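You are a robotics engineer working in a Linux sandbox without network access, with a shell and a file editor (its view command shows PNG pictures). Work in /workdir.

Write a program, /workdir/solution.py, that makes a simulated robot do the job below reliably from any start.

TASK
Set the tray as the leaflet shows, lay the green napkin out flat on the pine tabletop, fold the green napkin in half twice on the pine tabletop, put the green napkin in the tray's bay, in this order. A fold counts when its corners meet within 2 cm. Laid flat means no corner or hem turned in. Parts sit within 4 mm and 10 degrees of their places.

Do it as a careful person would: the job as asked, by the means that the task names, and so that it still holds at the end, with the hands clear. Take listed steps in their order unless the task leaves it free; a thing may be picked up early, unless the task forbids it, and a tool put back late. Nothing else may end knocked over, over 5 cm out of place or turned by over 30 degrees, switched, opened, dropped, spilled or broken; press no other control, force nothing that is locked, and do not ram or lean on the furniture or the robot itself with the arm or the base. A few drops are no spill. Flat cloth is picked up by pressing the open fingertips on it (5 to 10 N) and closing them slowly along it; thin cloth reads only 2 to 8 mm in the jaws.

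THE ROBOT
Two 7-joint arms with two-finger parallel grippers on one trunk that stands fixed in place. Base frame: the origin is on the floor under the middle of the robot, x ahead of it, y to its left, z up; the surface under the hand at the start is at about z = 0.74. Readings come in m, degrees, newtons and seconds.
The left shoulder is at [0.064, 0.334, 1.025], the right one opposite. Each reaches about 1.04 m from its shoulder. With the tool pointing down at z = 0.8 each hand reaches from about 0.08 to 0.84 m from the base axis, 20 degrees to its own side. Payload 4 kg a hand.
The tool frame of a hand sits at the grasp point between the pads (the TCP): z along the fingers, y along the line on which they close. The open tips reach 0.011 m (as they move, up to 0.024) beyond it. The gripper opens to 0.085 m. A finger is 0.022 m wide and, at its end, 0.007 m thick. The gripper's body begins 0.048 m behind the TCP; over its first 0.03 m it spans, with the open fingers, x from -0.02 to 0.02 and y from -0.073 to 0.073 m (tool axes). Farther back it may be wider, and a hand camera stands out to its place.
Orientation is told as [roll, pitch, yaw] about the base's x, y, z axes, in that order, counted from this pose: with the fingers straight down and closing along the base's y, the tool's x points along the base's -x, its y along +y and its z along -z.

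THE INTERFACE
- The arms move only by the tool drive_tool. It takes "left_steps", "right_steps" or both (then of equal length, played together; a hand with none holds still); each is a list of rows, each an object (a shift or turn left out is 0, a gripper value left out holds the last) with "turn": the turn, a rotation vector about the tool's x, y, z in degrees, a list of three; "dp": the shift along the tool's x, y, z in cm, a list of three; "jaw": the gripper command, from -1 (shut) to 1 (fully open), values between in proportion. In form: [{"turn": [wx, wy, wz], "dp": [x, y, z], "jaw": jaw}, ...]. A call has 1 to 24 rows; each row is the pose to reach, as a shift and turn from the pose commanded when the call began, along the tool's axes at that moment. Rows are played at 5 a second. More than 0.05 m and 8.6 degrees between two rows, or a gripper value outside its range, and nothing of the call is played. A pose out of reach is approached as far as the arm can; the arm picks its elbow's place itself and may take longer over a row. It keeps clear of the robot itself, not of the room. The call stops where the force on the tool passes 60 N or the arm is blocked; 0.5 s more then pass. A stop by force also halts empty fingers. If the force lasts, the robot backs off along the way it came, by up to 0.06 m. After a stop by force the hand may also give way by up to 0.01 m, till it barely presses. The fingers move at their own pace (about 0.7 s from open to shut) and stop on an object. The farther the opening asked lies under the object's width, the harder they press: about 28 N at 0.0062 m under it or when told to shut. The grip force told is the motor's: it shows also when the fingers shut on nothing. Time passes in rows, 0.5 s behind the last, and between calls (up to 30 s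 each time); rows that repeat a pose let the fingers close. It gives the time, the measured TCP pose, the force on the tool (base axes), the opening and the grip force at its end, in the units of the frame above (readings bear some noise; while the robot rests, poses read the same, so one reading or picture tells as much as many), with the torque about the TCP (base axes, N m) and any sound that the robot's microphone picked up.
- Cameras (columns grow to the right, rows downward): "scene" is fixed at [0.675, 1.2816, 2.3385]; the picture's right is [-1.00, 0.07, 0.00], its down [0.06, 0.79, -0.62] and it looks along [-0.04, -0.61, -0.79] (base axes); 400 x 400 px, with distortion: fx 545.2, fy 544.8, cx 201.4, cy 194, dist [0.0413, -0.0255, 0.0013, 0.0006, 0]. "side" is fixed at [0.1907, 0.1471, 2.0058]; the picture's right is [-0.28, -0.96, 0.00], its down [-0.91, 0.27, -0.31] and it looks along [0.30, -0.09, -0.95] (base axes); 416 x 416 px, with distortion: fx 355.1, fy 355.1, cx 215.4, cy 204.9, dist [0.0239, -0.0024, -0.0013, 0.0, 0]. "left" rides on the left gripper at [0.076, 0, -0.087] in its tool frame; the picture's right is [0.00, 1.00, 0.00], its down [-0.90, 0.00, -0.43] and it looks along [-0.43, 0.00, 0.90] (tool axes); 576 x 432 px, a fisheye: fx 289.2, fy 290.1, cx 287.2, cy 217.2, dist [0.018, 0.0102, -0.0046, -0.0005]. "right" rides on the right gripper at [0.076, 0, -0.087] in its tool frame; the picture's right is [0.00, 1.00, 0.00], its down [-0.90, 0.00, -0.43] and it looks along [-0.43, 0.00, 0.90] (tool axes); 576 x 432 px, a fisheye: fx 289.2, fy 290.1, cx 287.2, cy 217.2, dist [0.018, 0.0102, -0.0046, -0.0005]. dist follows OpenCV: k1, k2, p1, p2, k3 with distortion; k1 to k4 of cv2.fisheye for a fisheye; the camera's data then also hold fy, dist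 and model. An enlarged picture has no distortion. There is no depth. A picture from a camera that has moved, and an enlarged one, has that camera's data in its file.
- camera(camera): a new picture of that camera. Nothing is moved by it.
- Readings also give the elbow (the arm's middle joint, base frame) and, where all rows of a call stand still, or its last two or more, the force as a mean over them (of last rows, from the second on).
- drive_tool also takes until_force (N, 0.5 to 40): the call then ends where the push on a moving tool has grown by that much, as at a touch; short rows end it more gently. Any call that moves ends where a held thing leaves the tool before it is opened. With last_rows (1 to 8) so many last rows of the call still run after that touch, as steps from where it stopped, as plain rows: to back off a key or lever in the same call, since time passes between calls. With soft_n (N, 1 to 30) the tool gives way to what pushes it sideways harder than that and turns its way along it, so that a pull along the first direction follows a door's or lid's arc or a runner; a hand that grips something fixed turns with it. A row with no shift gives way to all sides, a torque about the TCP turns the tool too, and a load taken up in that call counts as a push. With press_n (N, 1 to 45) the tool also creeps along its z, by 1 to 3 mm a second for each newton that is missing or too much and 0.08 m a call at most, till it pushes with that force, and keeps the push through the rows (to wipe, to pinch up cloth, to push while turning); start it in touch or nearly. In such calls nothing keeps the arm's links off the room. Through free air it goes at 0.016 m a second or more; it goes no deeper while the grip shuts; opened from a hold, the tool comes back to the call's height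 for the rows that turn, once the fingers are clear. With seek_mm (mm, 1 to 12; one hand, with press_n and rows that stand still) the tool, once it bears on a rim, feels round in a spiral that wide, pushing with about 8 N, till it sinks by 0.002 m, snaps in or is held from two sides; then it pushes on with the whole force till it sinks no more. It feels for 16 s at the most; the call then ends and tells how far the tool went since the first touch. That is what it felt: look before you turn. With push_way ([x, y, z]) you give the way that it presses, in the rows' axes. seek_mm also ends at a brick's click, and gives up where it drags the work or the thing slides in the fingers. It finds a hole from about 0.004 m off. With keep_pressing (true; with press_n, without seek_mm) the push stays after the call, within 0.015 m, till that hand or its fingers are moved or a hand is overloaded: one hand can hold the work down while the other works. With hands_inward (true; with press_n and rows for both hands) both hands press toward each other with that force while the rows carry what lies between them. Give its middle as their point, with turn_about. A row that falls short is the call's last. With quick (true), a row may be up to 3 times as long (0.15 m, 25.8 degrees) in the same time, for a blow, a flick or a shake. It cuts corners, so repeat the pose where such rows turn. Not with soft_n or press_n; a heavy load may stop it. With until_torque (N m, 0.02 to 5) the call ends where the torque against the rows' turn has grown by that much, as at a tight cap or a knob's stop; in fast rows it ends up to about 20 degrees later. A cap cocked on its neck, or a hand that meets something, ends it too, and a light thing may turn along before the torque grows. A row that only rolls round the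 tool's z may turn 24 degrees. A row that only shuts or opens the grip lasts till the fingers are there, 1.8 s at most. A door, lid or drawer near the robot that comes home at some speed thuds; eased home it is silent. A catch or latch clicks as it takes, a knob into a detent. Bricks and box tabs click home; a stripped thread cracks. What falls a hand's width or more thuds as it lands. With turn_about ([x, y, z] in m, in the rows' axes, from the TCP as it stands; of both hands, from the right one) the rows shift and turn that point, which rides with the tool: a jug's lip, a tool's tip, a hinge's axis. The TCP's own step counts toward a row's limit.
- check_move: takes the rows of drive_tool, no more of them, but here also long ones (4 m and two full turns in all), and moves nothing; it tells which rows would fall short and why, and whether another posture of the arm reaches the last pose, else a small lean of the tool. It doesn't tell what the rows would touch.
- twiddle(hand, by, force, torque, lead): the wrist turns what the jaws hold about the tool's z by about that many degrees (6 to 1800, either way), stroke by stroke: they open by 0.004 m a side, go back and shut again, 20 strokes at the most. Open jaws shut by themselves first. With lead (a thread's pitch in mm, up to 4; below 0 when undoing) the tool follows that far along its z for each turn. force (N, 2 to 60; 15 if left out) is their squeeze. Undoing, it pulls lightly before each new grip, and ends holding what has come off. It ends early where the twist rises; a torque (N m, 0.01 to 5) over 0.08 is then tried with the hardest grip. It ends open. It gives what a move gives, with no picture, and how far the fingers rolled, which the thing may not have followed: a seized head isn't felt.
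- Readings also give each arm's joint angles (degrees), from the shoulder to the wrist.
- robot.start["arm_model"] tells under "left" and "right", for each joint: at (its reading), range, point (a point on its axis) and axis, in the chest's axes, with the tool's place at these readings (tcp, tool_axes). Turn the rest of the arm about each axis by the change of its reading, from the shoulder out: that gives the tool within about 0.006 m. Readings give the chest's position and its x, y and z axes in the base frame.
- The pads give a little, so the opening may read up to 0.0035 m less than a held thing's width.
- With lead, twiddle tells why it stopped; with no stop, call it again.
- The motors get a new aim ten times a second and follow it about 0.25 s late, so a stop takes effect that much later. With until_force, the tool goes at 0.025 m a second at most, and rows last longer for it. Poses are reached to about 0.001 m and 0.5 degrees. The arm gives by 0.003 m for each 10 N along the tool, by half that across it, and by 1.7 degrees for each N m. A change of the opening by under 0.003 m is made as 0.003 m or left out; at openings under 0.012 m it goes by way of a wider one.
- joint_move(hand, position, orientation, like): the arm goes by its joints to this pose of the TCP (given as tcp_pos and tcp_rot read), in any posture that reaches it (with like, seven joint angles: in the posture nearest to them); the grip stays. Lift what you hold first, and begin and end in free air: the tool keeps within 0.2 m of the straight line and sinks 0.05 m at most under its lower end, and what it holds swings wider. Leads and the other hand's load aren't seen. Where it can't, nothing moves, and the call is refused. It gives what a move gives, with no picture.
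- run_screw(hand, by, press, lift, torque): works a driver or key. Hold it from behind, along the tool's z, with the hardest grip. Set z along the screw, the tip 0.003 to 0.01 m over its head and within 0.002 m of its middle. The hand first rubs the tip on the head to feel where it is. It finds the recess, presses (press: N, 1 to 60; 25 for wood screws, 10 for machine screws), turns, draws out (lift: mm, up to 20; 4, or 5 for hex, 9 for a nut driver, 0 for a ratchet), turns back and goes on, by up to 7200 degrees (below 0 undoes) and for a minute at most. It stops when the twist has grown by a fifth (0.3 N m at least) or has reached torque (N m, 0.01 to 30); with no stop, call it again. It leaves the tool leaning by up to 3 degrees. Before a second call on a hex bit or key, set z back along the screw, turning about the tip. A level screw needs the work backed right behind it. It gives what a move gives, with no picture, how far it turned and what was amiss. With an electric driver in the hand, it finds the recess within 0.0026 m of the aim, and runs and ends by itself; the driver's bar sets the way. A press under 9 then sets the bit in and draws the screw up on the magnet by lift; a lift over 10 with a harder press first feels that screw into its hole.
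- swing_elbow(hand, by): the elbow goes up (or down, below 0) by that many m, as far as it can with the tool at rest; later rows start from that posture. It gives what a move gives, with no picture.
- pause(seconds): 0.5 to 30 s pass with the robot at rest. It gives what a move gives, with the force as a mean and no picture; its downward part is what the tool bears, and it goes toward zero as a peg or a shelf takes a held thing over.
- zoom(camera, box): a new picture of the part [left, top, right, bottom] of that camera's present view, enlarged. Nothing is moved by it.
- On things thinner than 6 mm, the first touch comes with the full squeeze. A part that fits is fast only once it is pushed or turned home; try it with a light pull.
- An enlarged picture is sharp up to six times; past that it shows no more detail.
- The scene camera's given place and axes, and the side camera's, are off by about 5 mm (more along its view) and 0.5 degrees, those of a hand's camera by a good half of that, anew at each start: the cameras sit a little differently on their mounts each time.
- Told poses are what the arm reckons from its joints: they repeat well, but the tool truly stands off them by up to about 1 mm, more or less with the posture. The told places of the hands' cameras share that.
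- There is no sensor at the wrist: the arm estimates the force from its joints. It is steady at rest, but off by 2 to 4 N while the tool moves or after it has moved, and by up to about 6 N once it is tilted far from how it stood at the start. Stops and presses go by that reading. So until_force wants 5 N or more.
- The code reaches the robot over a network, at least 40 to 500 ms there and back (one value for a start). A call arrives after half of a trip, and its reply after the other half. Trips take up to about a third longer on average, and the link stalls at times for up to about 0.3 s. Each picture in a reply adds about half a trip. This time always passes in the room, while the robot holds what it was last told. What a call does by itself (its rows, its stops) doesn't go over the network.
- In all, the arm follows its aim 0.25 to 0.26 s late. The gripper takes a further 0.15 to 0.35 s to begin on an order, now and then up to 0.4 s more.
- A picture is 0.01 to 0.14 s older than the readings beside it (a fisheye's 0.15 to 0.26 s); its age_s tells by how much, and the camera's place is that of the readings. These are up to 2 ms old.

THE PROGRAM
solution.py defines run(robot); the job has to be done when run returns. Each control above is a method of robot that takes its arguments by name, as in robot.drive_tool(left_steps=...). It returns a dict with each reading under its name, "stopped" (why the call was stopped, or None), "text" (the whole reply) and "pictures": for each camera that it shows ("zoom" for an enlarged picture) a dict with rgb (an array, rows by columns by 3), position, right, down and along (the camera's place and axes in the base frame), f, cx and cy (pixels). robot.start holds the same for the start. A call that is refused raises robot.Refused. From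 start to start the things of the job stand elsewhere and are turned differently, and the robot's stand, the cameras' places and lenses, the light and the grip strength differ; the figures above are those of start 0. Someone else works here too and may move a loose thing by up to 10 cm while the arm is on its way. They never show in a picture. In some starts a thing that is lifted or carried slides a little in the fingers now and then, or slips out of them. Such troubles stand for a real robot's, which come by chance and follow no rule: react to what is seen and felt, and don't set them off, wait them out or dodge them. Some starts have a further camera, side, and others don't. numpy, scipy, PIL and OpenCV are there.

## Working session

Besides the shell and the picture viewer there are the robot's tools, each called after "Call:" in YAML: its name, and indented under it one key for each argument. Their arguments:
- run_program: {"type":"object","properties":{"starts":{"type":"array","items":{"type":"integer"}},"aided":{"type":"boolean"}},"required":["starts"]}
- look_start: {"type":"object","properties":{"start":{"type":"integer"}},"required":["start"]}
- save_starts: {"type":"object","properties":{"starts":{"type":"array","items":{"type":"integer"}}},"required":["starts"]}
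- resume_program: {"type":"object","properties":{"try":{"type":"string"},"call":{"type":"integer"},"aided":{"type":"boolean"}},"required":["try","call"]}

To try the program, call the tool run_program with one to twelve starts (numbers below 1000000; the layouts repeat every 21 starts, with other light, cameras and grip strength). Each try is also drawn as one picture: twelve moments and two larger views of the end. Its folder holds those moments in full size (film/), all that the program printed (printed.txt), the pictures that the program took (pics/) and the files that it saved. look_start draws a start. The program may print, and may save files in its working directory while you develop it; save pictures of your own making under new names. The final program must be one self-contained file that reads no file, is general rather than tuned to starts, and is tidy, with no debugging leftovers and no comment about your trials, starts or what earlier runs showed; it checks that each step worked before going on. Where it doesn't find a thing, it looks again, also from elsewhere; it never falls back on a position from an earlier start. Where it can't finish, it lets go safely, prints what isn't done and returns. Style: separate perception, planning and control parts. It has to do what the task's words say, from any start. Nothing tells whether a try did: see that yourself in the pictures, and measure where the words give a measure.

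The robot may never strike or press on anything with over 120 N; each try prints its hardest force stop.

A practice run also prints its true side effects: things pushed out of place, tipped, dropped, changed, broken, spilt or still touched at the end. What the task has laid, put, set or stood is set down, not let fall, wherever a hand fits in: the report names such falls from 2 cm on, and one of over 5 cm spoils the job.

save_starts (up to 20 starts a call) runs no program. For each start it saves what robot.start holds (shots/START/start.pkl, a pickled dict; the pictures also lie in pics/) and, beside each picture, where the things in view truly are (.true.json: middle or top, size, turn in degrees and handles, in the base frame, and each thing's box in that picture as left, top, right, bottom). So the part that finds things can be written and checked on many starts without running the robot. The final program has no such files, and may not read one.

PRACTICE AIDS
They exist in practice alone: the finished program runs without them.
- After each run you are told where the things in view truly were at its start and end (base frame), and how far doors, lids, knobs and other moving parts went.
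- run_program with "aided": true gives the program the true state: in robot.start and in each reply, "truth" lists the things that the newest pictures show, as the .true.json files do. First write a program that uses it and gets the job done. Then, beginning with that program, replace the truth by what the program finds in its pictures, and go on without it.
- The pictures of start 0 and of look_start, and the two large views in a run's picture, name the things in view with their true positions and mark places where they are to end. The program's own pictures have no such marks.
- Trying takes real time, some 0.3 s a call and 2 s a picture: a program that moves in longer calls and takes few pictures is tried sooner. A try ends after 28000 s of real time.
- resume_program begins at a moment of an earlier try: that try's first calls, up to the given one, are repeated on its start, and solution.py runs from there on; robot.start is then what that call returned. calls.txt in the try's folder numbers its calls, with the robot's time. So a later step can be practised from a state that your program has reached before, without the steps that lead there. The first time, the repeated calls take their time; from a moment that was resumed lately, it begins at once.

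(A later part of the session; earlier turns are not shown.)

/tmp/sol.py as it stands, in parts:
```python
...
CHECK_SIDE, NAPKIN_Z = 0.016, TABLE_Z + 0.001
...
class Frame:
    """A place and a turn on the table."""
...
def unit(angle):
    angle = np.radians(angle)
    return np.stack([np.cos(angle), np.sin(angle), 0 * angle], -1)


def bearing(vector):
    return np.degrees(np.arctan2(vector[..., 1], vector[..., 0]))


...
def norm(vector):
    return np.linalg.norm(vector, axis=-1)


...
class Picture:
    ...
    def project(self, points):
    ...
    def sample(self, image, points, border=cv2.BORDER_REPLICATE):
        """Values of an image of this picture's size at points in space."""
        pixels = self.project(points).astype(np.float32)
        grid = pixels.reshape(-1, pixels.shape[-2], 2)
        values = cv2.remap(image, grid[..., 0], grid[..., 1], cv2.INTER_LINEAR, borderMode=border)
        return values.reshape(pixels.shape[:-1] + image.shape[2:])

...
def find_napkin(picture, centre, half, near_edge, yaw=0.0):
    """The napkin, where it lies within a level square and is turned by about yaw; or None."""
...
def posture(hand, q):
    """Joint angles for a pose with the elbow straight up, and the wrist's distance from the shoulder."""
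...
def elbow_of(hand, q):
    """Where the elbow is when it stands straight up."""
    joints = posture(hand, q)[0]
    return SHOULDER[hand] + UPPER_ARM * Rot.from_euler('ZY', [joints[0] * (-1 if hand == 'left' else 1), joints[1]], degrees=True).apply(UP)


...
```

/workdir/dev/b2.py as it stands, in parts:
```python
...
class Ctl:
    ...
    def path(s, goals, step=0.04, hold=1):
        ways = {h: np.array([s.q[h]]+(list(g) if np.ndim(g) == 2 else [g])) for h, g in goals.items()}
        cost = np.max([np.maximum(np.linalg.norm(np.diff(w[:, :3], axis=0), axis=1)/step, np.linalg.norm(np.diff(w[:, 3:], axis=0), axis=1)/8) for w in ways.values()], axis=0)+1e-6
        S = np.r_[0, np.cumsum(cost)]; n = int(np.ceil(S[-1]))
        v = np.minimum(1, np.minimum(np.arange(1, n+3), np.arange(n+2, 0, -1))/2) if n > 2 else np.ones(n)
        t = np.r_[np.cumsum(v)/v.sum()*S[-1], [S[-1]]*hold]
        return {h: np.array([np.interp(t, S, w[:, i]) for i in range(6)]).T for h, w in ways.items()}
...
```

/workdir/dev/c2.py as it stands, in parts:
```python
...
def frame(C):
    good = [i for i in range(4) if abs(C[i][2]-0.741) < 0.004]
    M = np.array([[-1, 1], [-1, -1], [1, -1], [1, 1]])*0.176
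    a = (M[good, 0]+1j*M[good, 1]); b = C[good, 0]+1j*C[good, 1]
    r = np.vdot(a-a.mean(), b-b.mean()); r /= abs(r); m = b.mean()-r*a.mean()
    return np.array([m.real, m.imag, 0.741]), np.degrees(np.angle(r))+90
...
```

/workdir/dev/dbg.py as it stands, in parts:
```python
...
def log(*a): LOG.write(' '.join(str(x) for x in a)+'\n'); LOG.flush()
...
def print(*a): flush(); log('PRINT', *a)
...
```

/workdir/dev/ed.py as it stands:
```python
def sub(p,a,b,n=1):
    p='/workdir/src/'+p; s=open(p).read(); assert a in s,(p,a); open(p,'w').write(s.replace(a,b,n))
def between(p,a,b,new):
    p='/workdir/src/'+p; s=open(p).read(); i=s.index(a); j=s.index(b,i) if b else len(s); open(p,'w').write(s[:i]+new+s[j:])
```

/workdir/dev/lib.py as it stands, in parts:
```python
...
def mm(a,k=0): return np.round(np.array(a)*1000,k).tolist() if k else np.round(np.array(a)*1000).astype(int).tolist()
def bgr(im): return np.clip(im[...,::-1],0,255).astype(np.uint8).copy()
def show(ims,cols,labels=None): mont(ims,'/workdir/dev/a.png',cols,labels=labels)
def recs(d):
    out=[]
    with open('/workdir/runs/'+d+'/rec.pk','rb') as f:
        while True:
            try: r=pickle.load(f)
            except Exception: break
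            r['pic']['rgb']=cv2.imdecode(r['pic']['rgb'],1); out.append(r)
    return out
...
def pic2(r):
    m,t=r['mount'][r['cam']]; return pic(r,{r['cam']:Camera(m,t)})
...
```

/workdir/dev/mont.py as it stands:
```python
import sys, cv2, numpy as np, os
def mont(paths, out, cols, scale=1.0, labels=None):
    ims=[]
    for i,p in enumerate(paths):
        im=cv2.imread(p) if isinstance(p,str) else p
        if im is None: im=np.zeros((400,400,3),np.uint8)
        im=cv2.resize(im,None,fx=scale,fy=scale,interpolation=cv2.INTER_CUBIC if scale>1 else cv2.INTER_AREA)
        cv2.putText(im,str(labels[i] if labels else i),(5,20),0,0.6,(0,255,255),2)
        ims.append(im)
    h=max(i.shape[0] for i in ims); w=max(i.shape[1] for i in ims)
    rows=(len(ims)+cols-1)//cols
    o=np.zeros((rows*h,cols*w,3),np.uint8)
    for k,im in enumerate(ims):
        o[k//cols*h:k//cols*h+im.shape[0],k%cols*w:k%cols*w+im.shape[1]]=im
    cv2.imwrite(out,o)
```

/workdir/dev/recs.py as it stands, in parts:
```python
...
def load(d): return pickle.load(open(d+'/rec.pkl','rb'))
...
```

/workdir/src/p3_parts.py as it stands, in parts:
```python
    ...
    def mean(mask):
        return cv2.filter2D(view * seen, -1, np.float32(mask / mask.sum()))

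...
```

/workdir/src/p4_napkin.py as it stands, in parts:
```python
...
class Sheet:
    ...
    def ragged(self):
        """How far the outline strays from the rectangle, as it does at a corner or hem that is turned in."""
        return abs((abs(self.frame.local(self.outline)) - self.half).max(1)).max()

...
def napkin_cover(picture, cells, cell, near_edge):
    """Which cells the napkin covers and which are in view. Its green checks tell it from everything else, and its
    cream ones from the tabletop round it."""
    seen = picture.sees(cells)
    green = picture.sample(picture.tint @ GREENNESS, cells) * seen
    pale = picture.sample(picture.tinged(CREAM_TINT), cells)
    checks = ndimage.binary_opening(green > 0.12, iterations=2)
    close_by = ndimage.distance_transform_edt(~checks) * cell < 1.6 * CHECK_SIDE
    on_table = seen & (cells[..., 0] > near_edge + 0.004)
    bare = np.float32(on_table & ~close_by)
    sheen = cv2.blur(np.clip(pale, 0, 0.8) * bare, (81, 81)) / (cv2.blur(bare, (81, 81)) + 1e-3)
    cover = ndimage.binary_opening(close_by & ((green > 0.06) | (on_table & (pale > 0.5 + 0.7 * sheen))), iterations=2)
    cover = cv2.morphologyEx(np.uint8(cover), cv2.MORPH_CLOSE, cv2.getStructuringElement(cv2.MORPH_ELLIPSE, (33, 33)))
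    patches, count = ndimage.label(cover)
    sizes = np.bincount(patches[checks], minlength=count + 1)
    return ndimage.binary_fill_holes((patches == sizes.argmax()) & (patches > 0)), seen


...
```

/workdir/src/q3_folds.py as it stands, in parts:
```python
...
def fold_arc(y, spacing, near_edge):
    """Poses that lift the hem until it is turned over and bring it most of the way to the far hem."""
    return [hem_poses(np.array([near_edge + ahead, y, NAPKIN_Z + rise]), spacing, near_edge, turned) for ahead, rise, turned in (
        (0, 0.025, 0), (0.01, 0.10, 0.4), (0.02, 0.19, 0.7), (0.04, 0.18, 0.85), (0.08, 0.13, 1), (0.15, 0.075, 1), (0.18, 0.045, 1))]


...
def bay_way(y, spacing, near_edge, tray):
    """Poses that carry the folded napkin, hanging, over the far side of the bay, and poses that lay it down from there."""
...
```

View /workdir/dev/a.png

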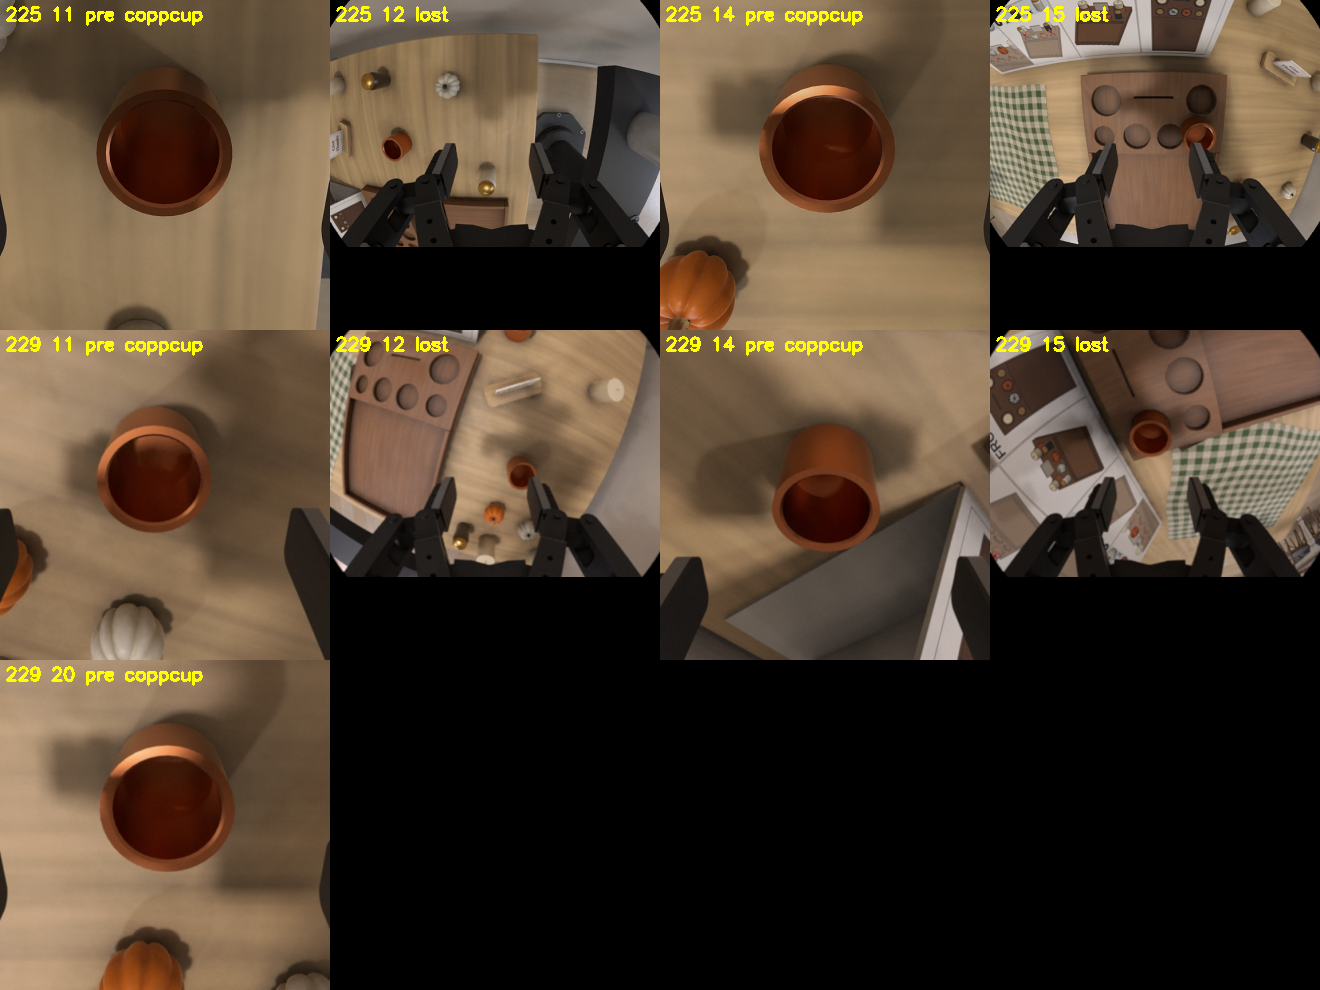

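```bash
cd /workdir/dev; cat > t20.py <<'E'
from lib import *
for d in ('033_start214','033_start216','033_start222','033_start224'):
    R=recs(d); print(d, open('/workdir/runs/'+d+'/log.txt').read().split('\n')[0][:40], [l for l in open('/workdir/runs/'+d+'/log.txt') if l.startswith('end')])
    for i,r in enumerate(R):
        if r['tag'] in ('hem','near') and r['cam']=='left': print('  ',i,r['tag'],np.round(r['st']['right_joint angles']),mm(r['st']['right_elbow']))
for tx,ty in ((.495,-.22),(.545,-.12),(.595,-.22),(.645,-.02)):
    e=tx-.225; y=np.interp(e,[.27,.42],[.42,.35])+0.09-0.02-0.05
    carry,lay=bay_way(y,0.10,e,Frame(tx,ty,0))
    print(tx,ty)
    for p in carry+lay[-1:]: j,s=posture('right',p['right']); print('   ',mm(p['right'][:3]),np.round(j),round(s,2),mm(elbow_of('right',p['right'])))
E
python t20.py
```

```text
033_start214 start 214 tray [544, -119] 0.2 leaf [197 ['end t 616.7 cpu 32 elbow y -0.5338\n']
   56 hem [ 75.  55.  -5. 128. -30. -55. -87.] [153, 1, 1267]
   58 near [ 21.  55. -25.  86. -28.  23. -98.] [381, -213, 1270]
   63 hem [ 80.  58.  -5.  99. -52. -35. -62.] [131, 21, 1246]
   64 near [ 58.  64.  26.  61. -70.  48. -96.] [269, -14, 1208]
   70 hem [ 81.  61.  -3.  89. -61. -31. -54.] [121, 33, 1229]
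033_start216 start 216 tray [595, -170] 0.0 leaf [207 ['end t 618.2 cpu 28 elbow y -0.504\n']
   51 hem [ 56.  57. -15. 132. -22. -62. -78.] [260, -40, 1255]
   53 near [ 14.  57. -26.  81. -23.  29. -98.] [403, -248, 1255]
   58 hem [ 73.  57.  -5. 102. -40. -35. -69.] [170, 7, 1252]
   59 near [  48.   66.   16.   53.  -58.   49. -100.] [321, -49, 1198]
   64 hem [ 74.  58.  -4.  97. -45. -32. -64.] [165, 13, 1245]
033_start222 start 222 tray [494, -220] 0.1 leaf [206 ['end t 622.7 cpu 33 elbow y -0.529\n']
   55 hem [ 59.  62. -33. 130. -36. -70. -64.] [254, -16, 1227]
   57 near [ 42.  48.   4.  94. -72.  32. -68.] [299, -125, 1303]
   62 hem [ 83.  59.  -5.  97. -50. -34. -62.] [107, 26, 1245]
   63 near [ 64.  62.  28.  65. -72.  46. -97.] [231, 3, 1217]
   69 hem [ 84.  60.  -4.  91. -56. -30. -56.] [103, 32, 1235]
033_start224 start 224 tray [595, -119] 0.0 leaf [193 ['end t 668.5 cpu 33 elbow y -0.4858\n']
   55 hem [ 66.  55.  -3. 132. -17. -58. -90.] [204, -17, 1266]
   57 near [  10.   60.  -36.   80.   -6.   28. -111.] [417, -271, 1240]
   62 hem [ 72.  58.  -5. 102. -40. -35. -68.] [173, 6, 1251]
   63 near [  48.   66.   16.   53.  -57.   49. -100.] [323, -49, 1195]
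   69 hem [ 74.  59.  -5.  96. -47. -32. -62.] [167, 15, 1241]
0.495 -0.22
    [260, 374, 784] [ 83.  57.   0.  92. -54. -26. -57.] 0.52 [107, 18, 1252]
    [315, 375, 878] [  71.   47.    0.   84.    1.    8. -133.] 0.55 [166, -45, 1313]
    [430, 375, 970] [  55.   52.    0.   50.  -27.   49. -132.] 0.67 [254, -62, 1284]
    [448, -276, 970] [-18.  22.   0. 107. -38.  69. -52.] 0.45 [216, -385, 1414]
    [530, -276, 970] [-15.  31.   0.  91. -37.  73. -58.] 0.52 [274, -392, 1385]
    [530, -276, 935] [-15.  34.   0.  94. -39.  69. -55.] 0.51 [291, -396, 1374]
    [374, -276, 784] [-22.  42.   0. 128. -56.  42. -14.] 0.34 [322, -440, 1340]
0.545 -0.12
    [308, 352, 784] [ 80.  57.   0.  92. -57. -27. -56.] 0.51 [127, 14, 1253]
    [364, 352, 879] [  66.   46.    0.   84.   -3.    9. -129.] 0.55 [187, -55, 1315]
    [480, 352, 970] [  50.   54.    0.   46.  -29.   53. -128.] 0.68 [282, -72, 1272]
    [498, -176, 970] [ -4.  26.   0. 101. -42.  64. -63.] 0.47 [246, -346, 1404]
    [580, -176, 970] [ -3.  35.   0.  84. -40.  69. -69.] 0.55 [306, -347, 1369]
    [580, -176, 935] [ -3.  38.   0.  86. -41.  65. -66.] 0.54 [321, -348, 1358]
    [425, -176, 784] [ -4.  42.   0. 123. -68.  40. -22.] 0.36 [347, -356, 1335]
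0.595 -0.22
    [358, 329, 784] [ 74.  56.   0.  95. -45. -26. -64.] 0.5 [163, 2, 1258]
    [414, 329, 879] [  60.   47.    0.   83.  -24.   10. -103.] 0.55 [215, -68, 1314]
    [530, 329, 970] [  46.   57.    0.   39.  -29.   59. -126.] 0.69 [312, -81, 1252]
    [548, -276, 970] [-15.  33.   0.  88. -37.  74. -60.] 0.54 [286, -393, 1377]
    [630, -276, 970] [-13.  43.   0.  68. -37.  80. -67.] 0.61 [345, -398, 1332]
    [630, -276, 935] [-13.  45.   0.  71. -37.  76. -64.] 0.6 [356, -400, 1321]
    [474, -276, 784] [-17.  46.   0. 110. -50.  49. -31.] 0.43 [352, -424, 1318]
0.645 -0.02
    [408, 306, 784] [ 67.  56.   0.  96. -34. -24. -70.] 0.5 [199, -12, 1260]
    [464, 305, 879] [ 55.  47.   0.  81. -37.  13. -87.] 0.56 [243, -81, 1310]
    [580, 305, 970] [  41.   62.    0.   29.  -30.   66. -125.] 0.71 [344, -88, 1221]
    [598, -76, 970] [  8.  38.   0.  79. -41.  65. -79.] 0.57 [319, -300, 1358]
    [680, -76, 970] [  7.  49.   0.  56. -39.  74. -86.] 0.65 [380, -297, 1301]
    [680, -76, 935] [  7.  51.   0.  60. -40.  70. -83.] 0.64 [388, -296, 1291]
    [524, -76, 784] [  9.  48.   0. 103. -63.  42. -46.] 0.47 [374, -286, 1306]
```

```bash
cd /workdir/dev; python - <<'E'
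import pickle,glob
s=pickle.load(open(sorted(glob.glob('/workdir/shots/*/start.pkl'))[0],'rb'))
m=s['arm_model']['right']
print([j['range'] for j in m['joints']] if 'joints' in m else m)
E
sed -n 318,335p ../runs/033_start214/calls.txt; cat mock.py
```

```text
{'at': [28.91, 24.93, 53.27, 88.91, -20.25, 76.45, -153.41], 'range': [[-175.0, 175.0], [-126.0, 126.0], [-175.0, 175.0], [2.0, 145.0], [-175.0, 175.0], [-117.0, 117.0], [-175.0, 175.0]], 'point': [[0.06, -0.33, -0.1284], [0.0626, -0.3347, 0.0], [0.1433, -0.2974, 0.1908], [0.2231, -0.249, 0.3794], [0.4065, -0.3342, 0.3283], [0.4986, -0.3801, 0.3034], [0.4985, -0.3801, 0.136]], 'axis': [[0.0, 0.0, 1.0], [-0.4835, 0.8754, 0.0], [-0.3689, -0.2038, -0.9068], [0.3471, 0.8749, -0.3378], [-0.8691, 0.4354, 0.2348], [0.4476, 0.8942, -0.0014], [0.0011, 0.001, 1.0]], 'slides': [False, False, False, False, False, False, False], 'tcp': [0.4984, -0.3803, -0.0061], 'tool_axes': [[-1.0, 0.0001, 0.0011], [0.0001, 1.0, -0.001], [-0.0011, -0.001, -1.0]]}
318 570.0 s drive_tool
319 570.8 s drive_tool
320 571.8 s drive_tool
321 573.9 s drive_tool
322 573.9 s camera
323 576.8 s drive_tool
324 581.9 s joint_move
325 584.5 s drive_tool
326 584.6 s camera
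327 586.5 s drive_tool
328 588.7 s drive_tool
329 594.4 s drive_tool
330 598.0 s drive_tool
331 600.7 s drive_tool
332 602.5 s drive_tool
333 603.3 s drive_tool
334 608.3 s drive_tool
335 612.5 s drive_tool
import sys, glob, pickle, os, inspect
os.chdir('/tmp')
src=''.join(open(f).read() for f in sorted(glob.glob('/workdir/src/[pqr]*.py')))+''.join(open('/workdir/dev/'+f).read() for f in sys.argv[1:])
open('/tmp/sol.py','w').write(src); exec(compile(src,'/tmp/sol.py','exec'))
class Mock:
    class Refused(Exception): pass
    def __init__(s): s.start=pickle.load(open(sorted(glob.glob('/workdir/shots/*/start.pkl'))[0],'rb')); s.r=dict(s.start,stopped=None); s.start['stopped']=None
    def set(s,h,p,A):
        s.r=dict(s.r); s.r[h+'_tcp_pos']=list(p); s.r[h+'_tcp_rot']=list(Rot.from_matrix(A*[-1,1,-1]).as_euler('xyz',degrees=True))
    def drive_tool(s,**k):
        for h in HANDS:
            rows=k.get(h+'_steps')
            if not rows: continue
            assert len(rows)<=24
            A=Rot.from_euler('xyz',s.r[h+'_tcp_rot'],degrees=True).as_matrix()*[-1,1,-1]; pp,rr=np.zeros(3),Rot.identity()
            for row in rows:
                p,r=np.array(row['dp'])/100,Rot.from_rotvec(row['turn'],degrees=True)
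                assert norm(p-pp)<.05 and np.degrees((rr.inv()*r).magnitude())<8.6,(p-pp,np.degrees((rr.inv()*r).magnitude())); pp,rr=p,r
            s.set(h,s.r[h+'_tcp_pos']+A@pp,A@rr.as_matrix())
            if 'jaw' in rows[-1]: g=(rows[-1]['jaw']+1)/2*.085; s.r[h+'_finger_gap']=max(g,.002); s.r[h+'_grasp_force']=28 if g==0 else 0
        s.r['time']+=.5+.2*len(rows or k['left_steps']); return s.r
    def joint_move(s,hand,position,orientation,like): s.set(hand,position,Rot.from_euler('xyz',orientation,degrees=True).as_matrix()*[-1,1,-1]); return s.r
    def swing_elbow(s,**k): return s.r
    def camera(s,camera): return dict(s.r,pictures={camera:s.start['pictures'][camera]})
def fake(picture,centre,half,ne,yaw=0):
    L=inspect.currentframe().f_back.f_locals; size=L.get('size',QUARTERED if half>.1 else np.array([.02,.02])); f=Frame(*centre[:2],0)
    if half<.1: f=Frame(centre[0]-.01*L["ahead"],centre[1]-.01*SIDE[L["hand"]],0)
    if not FIRST: FIRST.append(1); f=Frame(centre[0],centre[1]-.05,20)
    c=box(size/2,[0])[:,:2]; o=np.vstack([np.linspace(a,b,300) for a,b in zip(c,np.roll(c,1,0))])
    return Sheet(f,size/2,f.point(o,0)[:,:2],1)
find_napkin=fake
def gb(s):
    s.tray=Frame(TX,TY,0); s.leaflet=Frame(TX+.2,TY-.09,0); s.near_edge=TX-.225; s.right_edge=TY-.43
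    for h in HANDS: s.arms.reseat(h,REST[h])
Bench.get_bearings=gb; Bench.check_tray=lambda s,p:True
if os.path.exists('/tmp/log.txt'): open('/tmp/log.txt','w')
for TX,TY in ((.495,-.22),(.645,-.02),(.595,-.07)):
    FIRST=[]; run(Mock())
sys.stdout.write(open('/tmp/log.txt').read().replace('\0','')[-2500:])
```

```bash
cd /workdir/dev; cat > t20.py <<'E'
from lib import *
def miss(way,hand='right'):
    qs=np.vstack([np.linspace(a[hand],b[hand],30) for a,b in zip(way,way[1:])])
    J=np.array([posture(hand,q)[0] for q in qs]); v=J[:,5:6]*unit(J[:,4])[:,:2]; i=norm(v).argmin()
    d=v[min(i+3,len(v)-1)]-v[max(i-3,0)]
    return round(float(d[0]*v[i,1]-d[1]*v[i,0])/norm(d),1), round(i/30,1), round(J[0,4]), round(bearing(d))
if __name__=='__main__':
  for tx,ty in ((.495,-.22),(.545,-.12),(.595,-.22),(.645,-.02)):
    e=tx-.225; y2=np.interp(e,[.27,.42],[.42,.35])+0.09-0.02; y1=.35 if e<.34 else .3
    print(tx,'f1',miss(fold_arc(y1,.316,e)),'f2',miss(fold_arc(y2-.0625,.127,e)),'bay',miss(bay_way(y2-.05,0.10,e,Frame(tx,ty,0))[0]),'left',miss(bay_way(y2-.05,0.10,e,Frame(tx,ty,0))[0],'left'))
E
python t20.py
```

```text
0.495 f1 (-7.9, 1.7, -23, -22) f2 (4.1, 1.2, -47, -28) bay (4.8, 0.8, -54, -37) left (-39.2, 3.0, -39, 68)
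0.545 f1 (-7.6, 1.5, -26, -25) f2 (4.0, 1.2, -50, -31) bay (5.2, 0.8, -57, -39) left (-17.5, 3.0, -53, 114)
0.595 f1 (-13.7, 1.5, -13, -20) f2 (0.1, 1.1, -39, -29) bay (1.8, 0.7, -45, -36) left (-50.2, 0.0, -63, 15)
0.645 f1 (-15.4, 1.3, -6, -19) f2 (-3.3, 0.9, -27, -30) bay (-1.4, 0.6, -34, -32) left (-51.0, 0.0, -71, 18)
```

```bash
cd /workdir/dev; cat > t21.py <<'E'
from lib import *
R=recs('033_start226'); ims=[]
for r in R[-4:]:
    p=pic2(r); im=bgr(p.rgb); C=[np.array(o['own_corners']) for o in r['truth'] if 'own_corners' in o][0]
    c=np.r_[C.mean(0)[:2],NAPKIN_Z]; s=find_napkin(p,c,.355,.27)
    print(mm(C),s and (mm(s.middle),s.frame.yaw,mm(2*s.half)))
    for u in p.project(np.c_[s.outline,np.full(len(s.outline),NAPKIN_Z)])[::3]: cv2.circle(im,tuple(np.round(u).astype(int).tolist()),0,(0,0,255))
    for u in p.project(C): cv2.circle(im,tuple(np.round(u).astype(int).tolist()),3,(255,0,0))
    ims.append(im)
show(ims,2)
E
python t21.py
```

```text
[[341, 444, 741], [275, 97, 741], [617, 47, 769], [684, 372, 741]] ([484, 229, 740], -13.5, [352, 351])
[[341, 444, 741], [275, 97, 741], [617, 47, 769], [684, 372, 741]] ([475, 192, 740], -13.75, [352, 428])
[[341, 444, 741], [275, 97, 741], [617, 47, 769], [684, 372, 741]] ([476, 196, 740], -13.75, [351, 421])
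[[341, 444, 741], [275, 97, 741], [617, 47, 769], [684, 372, 741]] ([476, 196, 740], -13.5, [351, 423])
```

View /workdir/dev/a.png

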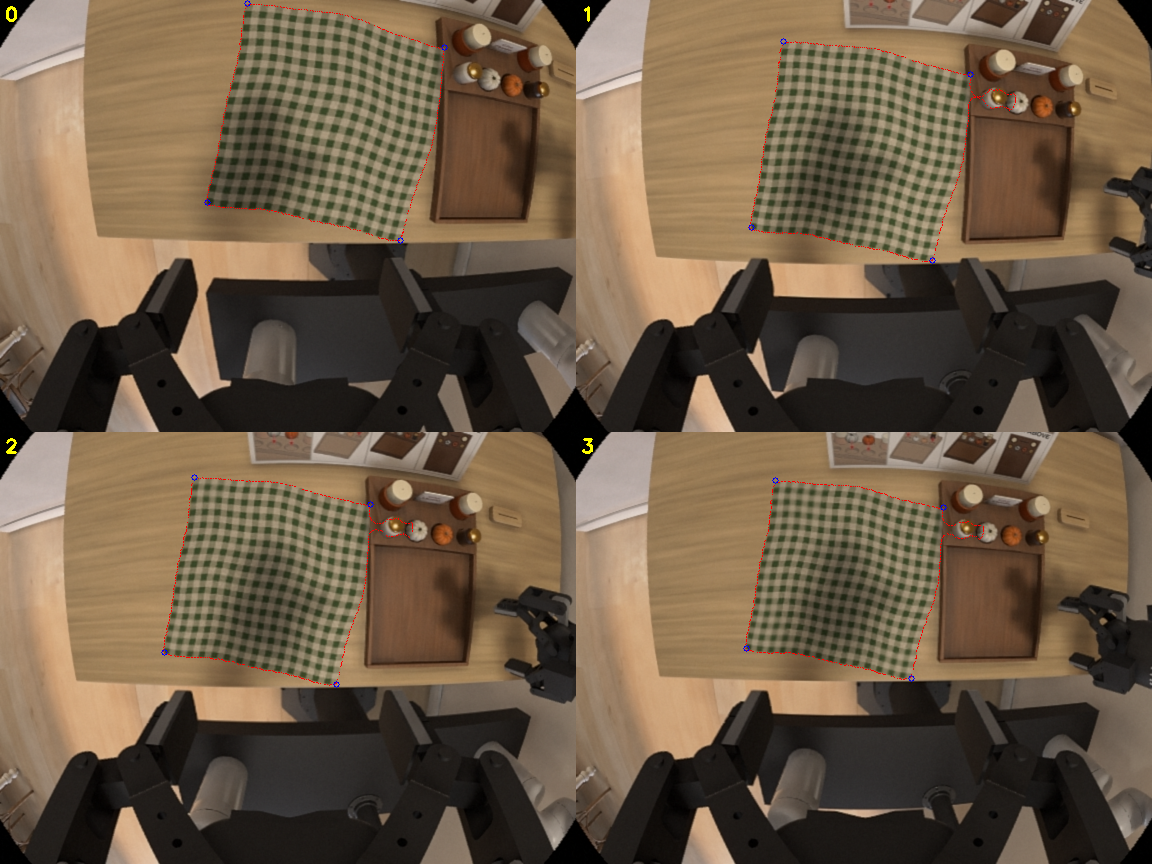

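```bash
cd /workdir/dev; cat > t22.py <<'E'
from lib import *
# compare find_napkin on recorded survey pictures with the true corners
out=[]
for d in sum([sorted(glob.glob('/workdir/runs/'+g)) for g in sys.argv[1].split(',')],[]):
    d=os.path.basename(d); R=recs(d); L=open('/workdir/runs/'+d+'/log.txt').readline()
    if 'mount' not in R[0]: continue
    e=int(L.split('[')[1].split(',')[0])/1000-.225; row=[]
    for i,r in enumerate(R):
        if r['tag']!='survey': continue
        C=[np.array(o['own_corners']) for o in r['truth'] if 'own_corners' in o]
        if not C: continue
        p=pic2(r); C=C[0]; c=np.r_[C.mean(0)[:2],NAPKIN_Z]
        s=find_napkin(p,c,.355,e)
        row.append('%dx%d/%d'%(*(2000*s.half),1000*s.ragged()))
    if row: print(d,' '.join(row))
E
python t22.py '033_*' > /tmp/a; python - <<'E'
from ed import *
sub('p4_napkin.py',"checks = ndimage.binary_opening(green > 0.12, iterations=2)","checks = ndimage.binary_opening((green > 0.12) & (picture.sample(picture.tint, cells)[..., 0] < -0.1), iterations=2)")
E
python t22.py '033_*' > /tmp/b; cat /tmp/a /tmp/b
```

```text
033_start214 349x349/13 348x350/12 353x352/16 351x351/14 346x350/10 178x353/8 346x176/9 352x177/7 181x180/14 181x180/10 177x180/14 176x180/15
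033_start216 346x351/24 345x347/10 348x349/14 177x351/8 346x176/8 351x175/7 178x180/12 179x177/12 176x177/15
033_start222 349x347/14 346x348/14 349x347/14 352x350/15 178x348/7 346x176/8 349x177/6 174x182/13 182x174/10 180x174/14 180x173/13
033_start224 350x348/15 348x347/17 349x346/15 348x346/11 348x347/12 177x351/8 346x175/9 350x176/8 178x178/13 178x178/13 170x179/19 169x179/21
033_start226 352x351/17 352x428/83 351x421/78 351x423/78
033_start214 349x349/13 348x350/12 353x352/16 351x351/14 346x350/10 178x353/8 346x176/9 352x177/7 181x180/14 181x180/10 177x180/14 176x180/15
033_start216 346x351/24 345x347/10 348x349/14 177x351/8 346x176/8 351x175/7 178x180/12 179x177/12 176x177/15
033_start222 349x347/14 346x348/14 349x347/14 352x350/15 178x348/7 346x176/8 349x177/6 174x182/13 182x174/10 180x174/14 180x173/13
033_start224 350x348/15 348x347/17 349x346/15 348x346/11 348x347/12 177x351/8 346x175/9 350x176/8 178x178/13 178x178/13 170x179/19 169x179/21
033_start226 352x351/17 352x352/18 352x352/20 352x351/18
```

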